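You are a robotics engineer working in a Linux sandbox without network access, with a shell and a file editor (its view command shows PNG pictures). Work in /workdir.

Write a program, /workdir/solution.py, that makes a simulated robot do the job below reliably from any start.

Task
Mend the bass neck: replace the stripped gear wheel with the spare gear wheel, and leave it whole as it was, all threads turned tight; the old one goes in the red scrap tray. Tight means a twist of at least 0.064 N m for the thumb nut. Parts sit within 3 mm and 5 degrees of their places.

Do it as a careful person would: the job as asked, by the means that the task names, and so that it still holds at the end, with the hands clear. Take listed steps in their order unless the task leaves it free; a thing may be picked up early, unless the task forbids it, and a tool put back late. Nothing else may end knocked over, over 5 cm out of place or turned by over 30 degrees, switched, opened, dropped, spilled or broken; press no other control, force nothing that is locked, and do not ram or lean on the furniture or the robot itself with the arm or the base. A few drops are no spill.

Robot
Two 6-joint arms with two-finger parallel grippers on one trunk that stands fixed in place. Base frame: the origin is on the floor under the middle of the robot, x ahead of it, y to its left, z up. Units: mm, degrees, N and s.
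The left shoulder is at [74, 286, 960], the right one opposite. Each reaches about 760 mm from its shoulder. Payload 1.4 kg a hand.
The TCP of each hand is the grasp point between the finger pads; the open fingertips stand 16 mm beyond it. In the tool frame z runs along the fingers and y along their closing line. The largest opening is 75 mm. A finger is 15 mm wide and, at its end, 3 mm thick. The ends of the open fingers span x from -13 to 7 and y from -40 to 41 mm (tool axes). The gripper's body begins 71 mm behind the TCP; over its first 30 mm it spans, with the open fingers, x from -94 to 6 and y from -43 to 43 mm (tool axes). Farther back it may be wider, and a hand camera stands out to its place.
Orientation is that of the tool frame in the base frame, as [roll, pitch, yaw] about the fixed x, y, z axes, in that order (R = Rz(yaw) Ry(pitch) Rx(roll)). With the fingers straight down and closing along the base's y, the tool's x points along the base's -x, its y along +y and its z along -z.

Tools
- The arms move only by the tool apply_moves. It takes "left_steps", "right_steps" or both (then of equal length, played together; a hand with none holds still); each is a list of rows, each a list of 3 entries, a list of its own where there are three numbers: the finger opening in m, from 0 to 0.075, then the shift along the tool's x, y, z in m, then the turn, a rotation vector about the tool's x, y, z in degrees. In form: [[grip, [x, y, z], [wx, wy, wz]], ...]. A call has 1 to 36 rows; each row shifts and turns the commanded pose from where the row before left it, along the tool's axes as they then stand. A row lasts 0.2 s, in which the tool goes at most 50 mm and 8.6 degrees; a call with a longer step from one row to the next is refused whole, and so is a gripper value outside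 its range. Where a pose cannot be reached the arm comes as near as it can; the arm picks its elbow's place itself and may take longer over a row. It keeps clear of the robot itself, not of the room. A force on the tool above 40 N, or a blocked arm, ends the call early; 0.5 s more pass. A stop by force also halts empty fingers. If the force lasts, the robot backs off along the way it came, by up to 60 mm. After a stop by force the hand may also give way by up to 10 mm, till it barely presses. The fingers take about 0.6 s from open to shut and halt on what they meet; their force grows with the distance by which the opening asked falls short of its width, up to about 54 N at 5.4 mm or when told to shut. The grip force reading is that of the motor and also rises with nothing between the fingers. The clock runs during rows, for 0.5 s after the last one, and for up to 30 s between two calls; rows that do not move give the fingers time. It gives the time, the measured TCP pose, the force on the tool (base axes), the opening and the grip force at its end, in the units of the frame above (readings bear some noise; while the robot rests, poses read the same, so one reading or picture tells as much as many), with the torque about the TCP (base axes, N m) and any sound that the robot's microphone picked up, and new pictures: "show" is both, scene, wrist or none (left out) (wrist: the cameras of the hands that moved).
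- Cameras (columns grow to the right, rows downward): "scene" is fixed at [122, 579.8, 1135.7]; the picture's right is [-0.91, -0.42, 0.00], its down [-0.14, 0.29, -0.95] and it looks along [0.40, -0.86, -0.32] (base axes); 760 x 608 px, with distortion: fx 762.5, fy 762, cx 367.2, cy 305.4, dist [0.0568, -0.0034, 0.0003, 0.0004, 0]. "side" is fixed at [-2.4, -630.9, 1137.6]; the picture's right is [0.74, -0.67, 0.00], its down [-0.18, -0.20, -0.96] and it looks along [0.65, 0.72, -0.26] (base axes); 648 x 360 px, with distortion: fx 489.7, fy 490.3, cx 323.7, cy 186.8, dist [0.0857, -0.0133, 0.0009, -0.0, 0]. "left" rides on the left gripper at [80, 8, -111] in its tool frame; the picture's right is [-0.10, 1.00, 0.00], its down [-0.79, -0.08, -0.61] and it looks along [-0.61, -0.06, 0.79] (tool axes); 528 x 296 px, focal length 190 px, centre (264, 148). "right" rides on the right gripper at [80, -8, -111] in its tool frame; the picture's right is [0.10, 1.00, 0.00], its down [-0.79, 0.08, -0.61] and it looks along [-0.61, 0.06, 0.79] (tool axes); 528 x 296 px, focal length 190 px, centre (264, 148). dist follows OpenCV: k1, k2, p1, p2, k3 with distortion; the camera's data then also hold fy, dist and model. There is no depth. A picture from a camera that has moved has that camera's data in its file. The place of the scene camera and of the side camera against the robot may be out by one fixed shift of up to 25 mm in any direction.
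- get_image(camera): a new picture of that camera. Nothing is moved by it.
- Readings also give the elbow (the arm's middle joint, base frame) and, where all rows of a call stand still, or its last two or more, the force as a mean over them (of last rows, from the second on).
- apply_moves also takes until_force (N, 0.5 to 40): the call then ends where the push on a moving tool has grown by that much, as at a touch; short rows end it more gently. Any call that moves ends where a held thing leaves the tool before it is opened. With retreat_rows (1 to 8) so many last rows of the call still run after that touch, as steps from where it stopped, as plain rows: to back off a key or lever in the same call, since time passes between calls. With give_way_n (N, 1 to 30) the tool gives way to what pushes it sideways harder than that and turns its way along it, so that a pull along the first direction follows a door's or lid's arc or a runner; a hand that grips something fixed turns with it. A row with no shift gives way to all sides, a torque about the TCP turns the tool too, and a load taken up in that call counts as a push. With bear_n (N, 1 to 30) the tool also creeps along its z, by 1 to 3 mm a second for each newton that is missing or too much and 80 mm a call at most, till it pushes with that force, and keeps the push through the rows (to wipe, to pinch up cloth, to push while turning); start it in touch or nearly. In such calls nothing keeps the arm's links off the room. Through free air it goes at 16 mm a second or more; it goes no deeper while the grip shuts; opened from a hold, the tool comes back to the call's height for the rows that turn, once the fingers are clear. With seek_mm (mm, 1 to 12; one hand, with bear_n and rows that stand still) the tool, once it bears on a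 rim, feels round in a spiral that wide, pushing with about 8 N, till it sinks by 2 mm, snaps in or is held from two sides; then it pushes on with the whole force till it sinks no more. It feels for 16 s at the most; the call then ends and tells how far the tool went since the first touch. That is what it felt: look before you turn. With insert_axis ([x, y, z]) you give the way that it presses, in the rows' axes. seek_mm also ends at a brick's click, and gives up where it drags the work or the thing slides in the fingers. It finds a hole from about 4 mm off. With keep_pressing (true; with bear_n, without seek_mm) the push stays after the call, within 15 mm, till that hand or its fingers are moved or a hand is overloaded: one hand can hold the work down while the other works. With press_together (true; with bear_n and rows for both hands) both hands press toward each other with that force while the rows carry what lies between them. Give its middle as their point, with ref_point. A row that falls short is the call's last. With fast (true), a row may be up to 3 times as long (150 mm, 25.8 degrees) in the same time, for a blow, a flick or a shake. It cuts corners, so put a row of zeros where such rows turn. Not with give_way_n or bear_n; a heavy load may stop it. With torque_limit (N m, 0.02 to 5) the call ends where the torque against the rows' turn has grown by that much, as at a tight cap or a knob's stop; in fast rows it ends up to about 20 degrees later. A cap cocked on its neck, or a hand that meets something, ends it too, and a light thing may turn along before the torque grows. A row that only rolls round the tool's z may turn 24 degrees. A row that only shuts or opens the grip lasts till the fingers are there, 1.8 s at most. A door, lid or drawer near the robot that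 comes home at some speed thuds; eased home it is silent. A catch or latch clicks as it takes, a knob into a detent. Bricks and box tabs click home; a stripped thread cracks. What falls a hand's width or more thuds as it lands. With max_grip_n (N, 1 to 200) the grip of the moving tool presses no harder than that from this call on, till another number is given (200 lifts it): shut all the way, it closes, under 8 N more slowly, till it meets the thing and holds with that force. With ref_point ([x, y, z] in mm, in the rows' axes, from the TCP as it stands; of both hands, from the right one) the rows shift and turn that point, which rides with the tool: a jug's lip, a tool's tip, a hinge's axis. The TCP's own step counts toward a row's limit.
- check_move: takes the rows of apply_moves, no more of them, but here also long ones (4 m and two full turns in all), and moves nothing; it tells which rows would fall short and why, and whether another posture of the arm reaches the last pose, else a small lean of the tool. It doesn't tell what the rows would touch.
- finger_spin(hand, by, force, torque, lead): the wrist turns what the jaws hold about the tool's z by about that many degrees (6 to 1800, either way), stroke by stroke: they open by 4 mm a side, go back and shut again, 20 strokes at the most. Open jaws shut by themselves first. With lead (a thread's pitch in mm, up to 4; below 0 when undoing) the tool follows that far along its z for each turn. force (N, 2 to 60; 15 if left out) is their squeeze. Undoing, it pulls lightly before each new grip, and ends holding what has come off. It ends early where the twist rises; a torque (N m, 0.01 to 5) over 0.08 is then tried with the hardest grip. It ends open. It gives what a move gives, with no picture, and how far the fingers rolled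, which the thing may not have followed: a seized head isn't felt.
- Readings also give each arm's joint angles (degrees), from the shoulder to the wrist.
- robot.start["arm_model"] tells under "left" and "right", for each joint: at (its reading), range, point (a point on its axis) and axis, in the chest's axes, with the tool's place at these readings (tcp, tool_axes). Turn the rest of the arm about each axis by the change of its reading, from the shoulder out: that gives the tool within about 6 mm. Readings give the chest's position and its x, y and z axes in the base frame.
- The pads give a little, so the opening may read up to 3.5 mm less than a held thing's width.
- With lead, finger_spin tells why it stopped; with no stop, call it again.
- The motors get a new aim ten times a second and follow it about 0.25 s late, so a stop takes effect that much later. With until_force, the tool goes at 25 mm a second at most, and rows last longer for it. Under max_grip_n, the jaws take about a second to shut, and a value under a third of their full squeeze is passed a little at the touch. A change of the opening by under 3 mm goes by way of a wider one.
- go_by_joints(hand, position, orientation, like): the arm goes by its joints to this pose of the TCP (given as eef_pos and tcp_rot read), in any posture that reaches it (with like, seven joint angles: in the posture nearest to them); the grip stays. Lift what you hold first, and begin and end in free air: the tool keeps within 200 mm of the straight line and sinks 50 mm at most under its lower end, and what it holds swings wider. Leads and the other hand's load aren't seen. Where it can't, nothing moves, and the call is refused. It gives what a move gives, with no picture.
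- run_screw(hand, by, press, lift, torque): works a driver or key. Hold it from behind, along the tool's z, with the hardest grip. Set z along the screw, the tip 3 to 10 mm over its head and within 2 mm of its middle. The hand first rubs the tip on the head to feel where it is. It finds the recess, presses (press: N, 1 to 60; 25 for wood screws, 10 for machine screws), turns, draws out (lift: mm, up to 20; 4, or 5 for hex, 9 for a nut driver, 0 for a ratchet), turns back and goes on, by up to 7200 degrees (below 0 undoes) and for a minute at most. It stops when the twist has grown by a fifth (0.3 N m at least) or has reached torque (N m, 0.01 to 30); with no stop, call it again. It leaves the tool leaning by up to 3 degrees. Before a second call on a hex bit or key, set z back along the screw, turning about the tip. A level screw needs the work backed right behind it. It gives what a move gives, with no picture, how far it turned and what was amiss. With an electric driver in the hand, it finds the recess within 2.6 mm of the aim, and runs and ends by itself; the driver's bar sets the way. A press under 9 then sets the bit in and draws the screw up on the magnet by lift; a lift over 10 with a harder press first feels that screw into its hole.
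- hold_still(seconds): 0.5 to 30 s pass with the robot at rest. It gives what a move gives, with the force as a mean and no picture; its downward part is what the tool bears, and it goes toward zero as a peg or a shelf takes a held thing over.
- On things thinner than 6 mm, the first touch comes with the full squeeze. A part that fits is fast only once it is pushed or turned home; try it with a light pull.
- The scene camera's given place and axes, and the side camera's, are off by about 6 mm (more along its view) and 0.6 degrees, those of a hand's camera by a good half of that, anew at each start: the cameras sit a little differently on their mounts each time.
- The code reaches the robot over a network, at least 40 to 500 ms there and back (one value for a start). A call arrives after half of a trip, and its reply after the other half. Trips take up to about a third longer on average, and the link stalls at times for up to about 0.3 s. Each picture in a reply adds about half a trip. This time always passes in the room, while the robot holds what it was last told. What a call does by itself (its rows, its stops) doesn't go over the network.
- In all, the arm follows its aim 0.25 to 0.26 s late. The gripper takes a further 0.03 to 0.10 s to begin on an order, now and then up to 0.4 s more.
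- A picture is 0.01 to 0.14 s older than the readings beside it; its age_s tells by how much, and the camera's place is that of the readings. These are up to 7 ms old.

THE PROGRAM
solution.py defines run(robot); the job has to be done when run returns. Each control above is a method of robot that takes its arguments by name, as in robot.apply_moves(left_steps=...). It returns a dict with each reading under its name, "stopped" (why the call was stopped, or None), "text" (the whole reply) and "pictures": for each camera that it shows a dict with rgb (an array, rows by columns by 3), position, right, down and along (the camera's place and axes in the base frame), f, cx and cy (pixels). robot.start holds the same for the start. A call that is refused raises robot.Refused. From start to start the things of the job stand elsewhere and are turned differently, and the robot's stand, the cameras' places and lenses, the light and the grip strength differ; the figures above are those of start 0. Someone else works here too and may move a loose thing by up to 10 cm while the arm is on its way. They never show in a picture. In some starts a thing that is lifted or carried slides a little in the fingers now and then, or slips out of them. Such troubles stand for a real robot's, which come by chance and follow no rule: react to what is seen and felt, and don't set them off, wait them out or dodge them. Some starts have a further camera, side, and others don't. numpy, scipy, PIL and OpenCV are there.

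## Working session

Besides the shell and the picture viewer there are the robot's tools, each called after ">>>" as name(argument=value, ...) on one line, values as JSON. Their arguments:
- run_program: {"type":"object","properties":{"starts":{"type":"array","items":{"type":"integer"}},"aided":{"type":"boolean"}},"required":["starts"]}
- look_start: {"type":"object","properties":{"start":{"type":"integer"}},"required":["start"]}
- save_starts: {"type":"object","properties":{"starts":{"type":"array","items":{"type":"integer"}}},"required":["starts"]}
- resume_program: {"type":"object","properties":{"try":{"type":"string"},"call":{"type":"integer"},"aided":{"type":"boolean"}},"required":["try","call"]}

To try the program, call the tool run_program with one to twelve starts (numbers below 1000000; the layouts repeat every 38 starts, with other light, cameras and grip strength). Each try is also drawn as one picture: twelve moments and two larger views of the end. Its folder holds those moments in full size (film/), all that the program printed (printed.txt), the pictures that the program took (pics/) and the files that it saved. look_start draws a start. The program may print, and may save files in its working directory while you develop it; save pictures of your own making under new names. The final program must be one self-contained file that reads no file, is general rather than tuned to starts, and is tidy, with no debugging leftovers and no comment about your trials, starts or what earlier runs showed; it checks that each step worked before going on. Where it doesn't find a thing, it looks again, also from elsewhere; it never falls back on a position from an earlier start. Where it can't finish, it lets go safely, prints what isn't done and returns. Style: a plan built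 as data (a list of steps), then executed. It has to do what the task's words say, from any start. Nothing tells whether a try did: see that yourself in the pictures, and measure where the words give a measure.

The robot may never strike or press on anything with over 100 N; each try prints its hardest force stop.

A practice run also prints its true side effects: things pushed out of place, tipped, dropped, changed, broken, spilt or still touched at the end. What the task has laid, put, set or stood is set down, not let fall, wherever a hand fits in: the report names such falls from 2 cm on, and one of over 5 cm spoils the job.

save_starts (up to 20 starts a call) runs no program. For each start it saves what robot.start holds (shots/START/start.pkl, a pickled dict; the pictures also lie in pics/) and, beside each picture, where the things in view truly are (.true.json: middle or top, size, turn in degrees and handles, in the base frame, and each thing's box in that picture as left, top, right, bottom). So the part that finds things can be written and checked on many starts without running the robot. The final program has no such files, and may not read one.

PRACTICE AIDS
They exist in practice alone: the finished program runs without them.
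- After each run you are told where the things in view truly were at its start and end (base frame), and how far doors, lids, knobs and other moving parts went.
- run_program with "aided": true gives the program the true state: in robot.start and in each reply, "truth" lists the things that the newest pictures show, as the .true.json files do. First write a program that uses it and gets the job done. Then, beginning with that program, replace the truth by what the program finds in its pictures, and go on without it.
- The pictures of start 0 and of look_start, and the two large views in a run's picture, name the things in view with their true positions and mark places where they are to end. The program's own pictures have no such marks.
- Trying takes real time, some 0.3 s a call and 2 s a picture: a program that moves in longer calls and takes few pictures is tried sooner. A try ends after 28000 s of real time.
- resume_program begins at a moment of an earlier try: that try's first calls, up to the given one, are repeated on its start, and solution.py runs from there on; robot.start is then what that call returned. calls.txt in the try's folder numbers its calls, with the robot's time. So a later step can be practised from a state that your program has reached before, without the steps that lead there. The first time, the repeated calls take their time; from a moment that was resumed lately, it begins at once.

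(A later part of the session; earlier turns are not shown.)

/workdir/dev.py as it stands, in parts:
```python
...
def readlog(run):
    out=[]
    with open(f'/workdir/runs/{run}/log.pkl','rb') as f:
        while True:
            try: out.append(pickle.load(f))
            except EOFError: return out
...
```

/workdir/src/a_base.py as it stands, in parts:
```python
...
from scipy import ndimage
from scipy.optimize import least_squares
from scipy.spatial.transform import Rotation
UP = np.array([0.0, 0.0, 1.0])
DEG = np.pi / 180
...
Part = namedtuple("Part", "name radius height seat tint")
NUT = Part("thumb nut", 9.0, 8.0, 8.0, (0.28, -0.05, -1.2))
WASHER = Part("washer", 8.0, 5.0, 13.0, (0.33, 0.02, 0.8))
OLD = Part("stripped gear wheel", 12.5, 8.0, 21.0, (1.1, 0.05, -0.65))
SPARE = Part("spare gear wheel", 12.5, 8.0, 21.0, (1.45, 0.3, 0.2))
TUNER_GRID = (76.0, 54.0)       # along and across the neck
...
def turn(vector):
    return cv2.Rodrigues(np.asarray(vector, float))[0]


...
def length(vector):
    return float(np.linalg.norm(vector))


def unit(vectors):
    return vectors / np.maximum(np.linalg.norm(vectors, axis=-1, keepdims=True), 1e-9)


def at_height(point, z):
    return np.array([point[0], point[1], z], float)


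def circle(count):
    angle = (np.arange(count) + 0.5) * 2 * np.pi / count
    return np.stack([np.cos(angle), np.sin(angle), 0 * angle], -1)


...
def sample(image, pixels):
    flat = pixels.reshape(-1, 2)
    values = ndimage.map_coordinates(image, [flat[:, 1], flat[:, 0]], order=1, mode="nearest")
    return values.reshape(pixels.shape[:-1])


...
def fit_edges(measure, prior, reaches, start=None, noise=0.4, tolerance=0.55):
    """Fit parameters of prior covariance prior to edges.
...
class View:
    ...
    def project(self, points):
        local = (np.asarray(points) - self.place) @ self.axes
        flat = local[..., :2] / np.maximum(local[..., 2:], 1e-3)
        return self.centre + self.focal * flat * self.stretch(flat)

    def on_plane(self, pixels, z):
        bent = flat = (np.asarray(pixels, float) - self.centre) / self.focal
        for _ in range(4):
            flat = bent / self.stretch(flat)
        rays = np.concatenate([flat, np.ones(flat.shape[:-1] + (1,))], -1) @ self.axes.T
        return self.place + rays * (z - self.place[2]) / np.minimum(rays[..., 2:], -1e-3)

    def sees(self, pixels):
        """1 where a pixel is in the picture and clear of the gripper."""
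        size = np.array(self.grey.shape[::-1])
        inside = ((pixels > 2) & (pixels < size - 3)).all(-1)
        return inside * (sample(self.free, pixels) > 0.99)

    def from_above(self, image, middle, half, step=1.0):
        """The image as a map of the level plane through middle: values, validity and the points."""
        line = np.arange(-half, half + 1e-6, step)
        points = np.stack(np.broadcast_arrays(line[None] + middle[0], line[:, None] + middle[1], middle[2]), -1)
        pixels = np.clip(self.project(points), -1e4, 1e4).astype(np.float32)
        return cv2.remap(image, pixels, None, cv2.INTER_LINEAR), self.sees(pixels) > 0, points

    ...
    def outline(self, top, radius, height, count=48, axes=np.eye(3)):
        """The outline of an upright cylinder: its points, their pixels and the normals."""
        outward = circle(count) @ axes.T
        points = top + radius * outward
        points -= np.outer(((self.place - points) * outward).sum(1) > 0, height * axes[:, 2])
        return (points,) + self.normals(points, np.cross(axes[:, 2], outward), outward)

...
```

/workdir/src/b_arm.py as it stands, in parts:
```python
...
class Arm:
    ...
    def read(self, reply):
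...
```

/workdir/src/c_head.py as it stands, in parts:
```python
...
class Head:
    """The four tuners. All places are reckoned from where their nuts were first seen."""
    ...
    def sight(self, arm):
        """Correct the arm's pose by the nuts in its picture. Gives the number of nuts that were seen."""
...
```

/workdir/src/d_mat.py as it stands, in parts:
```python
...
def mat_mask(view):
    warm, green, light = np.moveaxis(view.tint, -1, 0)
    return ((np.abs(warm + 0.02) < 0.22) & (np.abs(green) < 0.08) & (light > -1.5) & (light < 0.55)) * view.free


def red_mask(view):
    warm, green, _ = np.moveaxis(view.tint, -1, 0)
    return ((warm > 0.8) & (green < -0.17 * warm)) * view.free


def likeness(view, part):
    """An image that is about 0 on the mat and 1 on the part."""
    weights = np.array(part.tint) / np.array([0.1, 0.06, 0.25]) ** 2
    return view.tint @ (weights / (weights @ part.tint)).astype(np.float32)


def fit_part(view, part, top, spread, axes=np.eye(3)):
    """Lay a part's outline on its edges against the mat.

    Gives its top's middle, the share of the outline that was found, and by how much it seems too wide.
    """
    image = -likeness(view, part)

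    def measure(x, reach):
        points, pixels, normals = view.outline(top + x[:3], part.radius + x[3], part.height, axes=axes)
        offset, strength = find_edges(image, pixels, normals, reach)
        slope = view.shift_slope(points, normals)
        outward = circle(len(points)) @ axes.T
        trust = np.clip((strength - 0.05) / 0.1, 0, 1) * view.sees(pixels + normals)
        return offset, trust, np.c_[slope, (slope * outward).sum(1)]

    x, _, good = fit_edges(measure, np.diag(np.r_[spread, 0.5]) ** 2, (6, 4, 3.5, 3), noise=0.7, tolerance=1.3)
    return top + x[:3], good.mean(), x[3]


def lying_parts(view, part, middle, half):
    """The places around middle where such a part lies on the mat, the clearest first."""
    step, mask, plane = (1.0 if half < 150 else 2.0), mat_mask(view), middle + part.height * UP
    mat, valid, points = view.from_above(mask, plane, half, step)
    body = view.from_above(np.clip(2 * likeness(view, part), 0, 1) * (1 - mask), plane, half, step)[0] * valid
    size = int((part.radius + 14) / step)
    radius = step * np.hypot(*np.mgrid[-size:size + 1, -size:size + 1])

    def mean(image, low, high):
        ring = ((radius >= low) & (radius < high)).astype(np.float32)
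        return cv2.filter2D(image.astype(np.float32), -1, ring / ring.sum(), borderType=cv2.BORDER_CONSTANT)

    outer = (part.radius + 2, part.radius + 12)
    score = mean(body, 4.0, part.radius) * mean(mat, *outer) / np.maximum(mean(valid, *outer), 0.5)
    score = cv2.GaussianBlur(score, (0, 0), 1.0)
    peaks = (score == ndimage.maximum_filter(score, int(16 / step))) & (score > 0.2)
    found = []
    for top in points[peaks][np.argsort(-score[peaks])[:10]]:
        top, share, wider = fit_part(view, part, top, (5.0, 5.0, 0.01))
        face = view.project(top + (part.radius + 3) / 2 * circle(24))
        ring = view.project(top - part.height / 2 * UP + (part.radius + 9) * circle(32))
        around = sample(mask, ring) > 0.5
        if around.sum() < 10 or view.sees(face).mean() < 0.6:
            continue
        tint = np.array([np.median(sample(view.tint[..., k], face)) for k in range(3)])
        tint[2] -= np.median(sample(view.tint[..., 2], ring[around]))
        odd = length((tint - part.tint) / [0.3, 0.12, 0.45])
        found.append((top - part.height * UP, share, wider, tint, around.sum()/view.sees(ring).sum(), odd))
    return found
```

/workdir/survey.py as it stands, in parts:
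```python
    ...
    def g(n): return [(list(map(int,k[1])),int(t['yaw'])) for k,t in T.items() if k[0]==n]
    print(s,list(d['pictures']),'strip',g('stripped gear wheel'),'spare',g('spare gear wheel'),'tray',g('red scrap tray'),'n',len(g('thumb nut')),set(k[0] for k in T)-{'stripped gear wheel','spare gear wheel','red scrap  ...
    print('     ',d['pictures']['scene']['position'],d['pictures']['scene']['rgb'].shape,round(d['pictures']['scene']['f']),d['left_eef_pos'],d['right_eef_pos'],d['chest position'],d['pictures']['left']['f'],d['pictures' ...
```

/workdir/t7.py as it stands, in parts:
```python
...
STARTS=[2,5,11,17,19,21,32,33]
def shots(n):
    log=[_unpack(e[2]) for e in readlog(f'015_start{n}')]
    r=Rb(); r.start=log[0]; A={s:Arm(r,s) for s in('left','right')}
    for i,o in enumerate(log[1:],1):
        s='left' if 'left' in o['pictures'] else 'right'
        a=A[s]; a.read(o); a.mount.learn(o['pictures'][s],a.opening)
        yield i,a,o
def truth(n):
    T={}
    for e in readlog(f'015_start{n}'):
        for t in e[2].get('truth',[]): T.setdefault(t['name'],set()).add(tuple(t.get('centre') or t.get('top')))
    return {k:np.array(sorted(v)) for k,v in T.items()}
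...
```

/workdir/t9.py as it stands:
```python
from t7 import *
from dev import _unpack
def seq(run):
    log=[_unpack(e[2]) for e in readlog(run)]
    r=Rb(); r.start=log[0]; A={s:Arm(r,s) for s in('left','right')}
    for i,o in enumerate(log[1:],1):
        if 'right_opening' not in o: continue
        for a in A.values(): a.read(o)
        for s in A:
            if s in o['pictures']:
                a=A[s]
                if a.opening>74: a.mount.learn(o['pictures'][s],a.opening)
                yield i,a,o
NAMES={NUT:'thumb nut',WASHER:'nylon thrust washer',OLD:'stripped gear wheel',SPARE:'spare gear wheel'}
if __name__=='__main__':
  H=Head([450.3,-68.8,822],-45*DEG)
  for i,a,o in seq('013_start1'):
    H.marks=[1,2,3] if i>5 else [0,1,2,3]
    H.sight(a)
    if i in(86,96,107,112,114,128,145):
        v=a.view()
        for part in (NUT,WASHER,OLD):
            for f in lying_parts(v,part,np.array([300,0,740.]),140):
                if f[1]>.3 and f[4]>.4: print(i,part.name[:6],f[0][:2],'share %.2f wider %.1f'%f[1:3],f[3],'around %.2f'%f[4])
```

```bash
cd /workdir && python - <<'E'
s=open('src/d_mat.py').read()
a=s.index('    x, _, good = fit_edges(measure, np.diag(np.r_[spread, 0.5])')
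s=s[:a]+'''    x, _, good = fit_edges(measure, np.diag(np.r_[spread, 0.5]) ** 2, (6, 4, 3.5, 3), noise=0.7, tolerance=1.3)
    _, pixels, normals = view.outline(top + x[:3], part.radius, part.height, axes=axes)
    return top + x[:3], min(1.0, good.mean() / max(view.sees(pixels + normals).mean(), 0.5))


def find_part(view, part, middle, half):
    """Where such a part lies on the mat within half of middle, or None."""
    step, mask, plane = (1.0 if half < 150 else 2.0), mat_mask(view), middle + part.height * UP
    mat, valid, points = view.from_above(mask, plane, half, step)
    body = view.from_above(np.clip(2 * likeness(view, part), 0, 1) * (1 - mask), plane, half, step)[0] * valid
    size = int((part.radius + 14) / step)
    radius = step * np.hypot(*np.mgrid[-size:size + 1, -size:size + 1])

    def mean(image, low, high):
        ring = ((radius >= low) & (radius < high)).astype(np.float32)
        return cv2.filter2D(image.astype(np.float32), -1, ring / ring.sum(), borderType=cv2.BORDER_CONSTANT)

    outer = (part.radius + 2, part.radius + 12)
    score = mean(body, 4.0, part.radius) * mean(mat, *outer) / np.maximum(mean(valid, *outer), 0.5)
    score = cv2.GaussianBlur(score, (0, 0), 1.0)
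    peaks = (score == ndimage.maximum_filter(score, int(16 / step))) & (score > 0.2)
    best, found = 0.5, None
    for top in points[peaks][np.argsort(-score[peaks])[:10]]:
        top, share = fit_part(view, part, top, (5.0, 5.0, 0.01))
        face = view.project(top + (part.radius + 3) / 2 * circle(24))
        ring = view.project(top - part.height / 2 * UP + (part.radius + 9) * circle(32))
        around = sample(mask, ring) > 0.5
        if around.sum() < 10 or view.sees(face).mean() < 0.6 or unit(view.place - top)[2] < 0.45:
            continue
        tint = np.array([np.median(sample(view.tint[..., k], face)) for k in range(3)])
        tint[2] -= np.median(sample(view.tint[..., 2], ring[around]))
        oddness = length((tint - part.tint) / [0.35, 0.12, 0.45])
        expected = np.exp(-(length(top - plane) / 15) ** 2)
        quality = share * min(1.0, around.sum() / view.sees(ring).sum()) - 0.11 * oddness ** 2 + 0.25 * expected
        if quality > best:
            best, found = quality, top - part.height * UP
    return found


class Tray:
    """The red scrap tray."""
    HALF, WALL, HEIGHT, FLOOR = np.array([55.0, 40.0]), 5.0, 28.0, 4.0

    def __init__(self, middle, heading):
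        self.middle, self.heading, self.axes = middle, heading, turn([0, 0, heading])
        box = itertools.product(*zip(-self.HALF, self.HALF), (0.0, self.HEIGHT))
        self.corners = middle + np.array(list(box)) @ self.axes.T

    def match(self, view, red):
        """How well the tray's outline and the red pixels cover each other."""
        hull = cv2.convexHull(np.round(np.clip(view.project(self.corners), -3000, 3000) * 16).astype(np.int32))
        shape = cv2.fillConvexPoly(np.zeros(red.shape, np.float32), hull, 1.0, cv2.LINE_8, 4) * view.free
        common = (shape * red).sum()
        return common / max(shape.sum() + red.sum() - common, 0.7 * cv2.contourArea(hull) / 256, 1.0)

    @classmethod
    def find(cls, view, middle):
        """The tray in a view of the mat around middle, or None."""
        red = cv2.morphologyEx(red_mask(view), cv2.MORPH_CLOSE, np.ones((5, 5))) * view.free
        plan, valid, points = view.from_above(red, middle + cls.HEIGHT / 2 * UP, 400, 4.0)
        density = cv2.blur(plan * valid, (17, 17))
        if density.max() < 0.6:
            return None
        guess = at_height(points[density > 0.95 * density.max()].mean(0), middle[2])
        rows, columns = np.nonzero(red)
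        far = np.linalg.norm(view.on_plane(np.c_[columns, rows], guess[2] + cls.HEIGHT / 2) - guess, axis=1) > 120
        red[rows[far], columns[far]] = 0

        def posed(x):
            return cls(guess + [x[0], x[1], 0], x[2] / 50)

        fits = [minimize(lambda x: -posed(x).match(view, red), np.zeros(3), method="Nelder-Mead", options={
            "initial_simplex": np.array([0, 0, 50 * heading]) + 10 * np.eye(4, 3), "xatol": 0.3, "fatol": 0.002})
            for heading in np.arange(4) * np.pi / 4]
        best = min(fits, key=lambda fit: fit.fun)
        return posed(best.x) if -best.fun > 0.75 else None

    def clears(self, points):
        """Which points are in or over the tray without touching its walls."""
        local = (points - self.middle) @ self.axes
        beyond = (np.abs(local[..., :2]) - self.HALF).max(-1)
        return (beyond < -self.WALL) | ((beyond < 15) & (local[..., 2] > self.HEIGHT + 3))

    def holds(self, view, part):
        """Whether something of the part's size hides the red of the floor."""
        floor, valid, points = view.from_above(red_mask(view), self.middle + (self.FLOOR + part.height) * UP, 70)
        inside = (np.abs((points - self.middle) @ self.axes)[..., :2] < self.HALF - self.WALL - 3).all(-1)
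        hidden = cv2.morphologyEx((valid & inside & (floor < 0.5)).astype(np.uint8), cv2.MORPH_OPEN, np.ones((4, 4)))
        return hidden.sum() > part.radius ** 2


class Space:
    """What is known to be free: any point that a camera has seen the mat through."""

    def __init__(self):
        self.views = []

    def add(self, view):
        mask = cv2.erode(mat_mask(view), np.ones((3, 3)), borderType=cv2.BORDER_CONSTANT, borderValue=0)
        self.views = self.views[:16] + self.views[16:][-8:] + [(view, mask)]

    def free(self, points):
        flat = points.reshape(-1, 3)
        free = np.zeros(len(flat), bool)
        for view, mask in self.views:
            free[~free] = sample(mask, view.project(flat[~free])) > 0.9
        return free.reshape(points.shape[:-1])
'''
s=s.replace('''    """Lay a part's outline on its edges against the mat.

    Gives its top's middle, the share of the outline that was found, and by how much it seems too wide.
    """''','''    """Lay a part's outline on its edges against the mat: its top's middle, and the share that was found."""''')
open('src/d_mat.py','w').write(s)
s=open('src/a_base.py').read()
s=s.replace("import least_squares","import least_squares, minimize")
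open('src/a_base.py','w').write(s)
E
cat > t10.py <<'E'
from t9 import *
import time
tot={}
for n in STARTS:
    T=truth(n);H=Head(T['thumb nut'].mean(0)*0+([450.3,-68.8,822] if n not in(5,32) else [486,-104,822]),-45*DEG)
    sp=T['spare gear wheel'][0]; tr=[t for t in readlog(f'015_start{n}')[0][2]['truth'] if t['name']=='red scrap tray'][0]; tp=np.array(tr.get('top') or tr['centre'])
    S=[];F=[];Y=[]
    for i,a,o in seq(f'015_start{n}'):
        if i<2: continue
        H.sight(a); v=a.view()
        for part in (NUT,WASHER,OLD,SPARE):
            f=find_part(v,part,np.array([450,0,740.]),300)
            if f is not None:
                d=length((f-sp)[:2])
                if part is SPARE and d<20: S.append('%d:%.0f'%(i,d))
                else: F.append('%d:%s(%.0f,%.0f)'%(i,part.name[:5],*f[:2]))
        t=Tray.find(v,np.array([450,0,740.]))
        if t: Y.append('%d:%.0f/%.0f%s'%(i,length((t.middle-tp)[:2]),(t.heading/DEG-tr['yaw']+90)%180-90,'H' if t.holds(v,OLD) else ''))
    print(n,'spare',*S,'| false',*F,'| tray',*Y)
E
time python t10.py
```

```text
2 spare 2:1 3:1 5:1 6:1 8:1 10:1 | false | tray 3:7/-1 4:4/1 6:6/-1 10:4/-0 12:3/-0
5 spare 2:3 3:2 5:1 7:1 8:1 9:6 | false 8:thumb(562,-6) | tray 2:29/-2 3:2/-0 4:5/-0 5:22/-12 6:3/-1 10:6/2 11:9/-0 12:5/1
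11 spare 7:1 9:1 10:0 11:1 | false 8:thumb(514,39) | tray 3:6/-0 4:5/1 10:4/-3 12:5/0
17 spare 6:0 9:2 10:1 11:0 12:2 | false | tray 3:4/1 6:5/-0 9:1/-1 10:1/-1 11:7/1 12:2/4
19 spare 3:1 4:1 6:0 10:1 11:2 12:1 | false 8:thumb(513,39) 10:strip(631,-47) | tray 3:6/-1 4:8/-0 10:6/0 12:5/-1
21 spare 3:0 5:0 6:1 9:1 11:1 12:1 | false | tray 2:7/7 3:4/1 4:6/4 6:7/7 10:4/-2 11:6/-0 12:4/-2
32 spare 2:3 3:1 4:2 9:5 10:5 11:4 12:2 | false 11:washe(221,202) | tray 3:4/-1 4:4/0 6:3/-1 10:5/-0 11:6/1 12:3/-1
33 spare 2:1 4:1 | false | tray 3:10/-1 4:6/-1 6:7/1 9:7/4 10:2/-0 12:2/0
real	1m53.512s
user	1m48.524s
sys	0m4.386s
```

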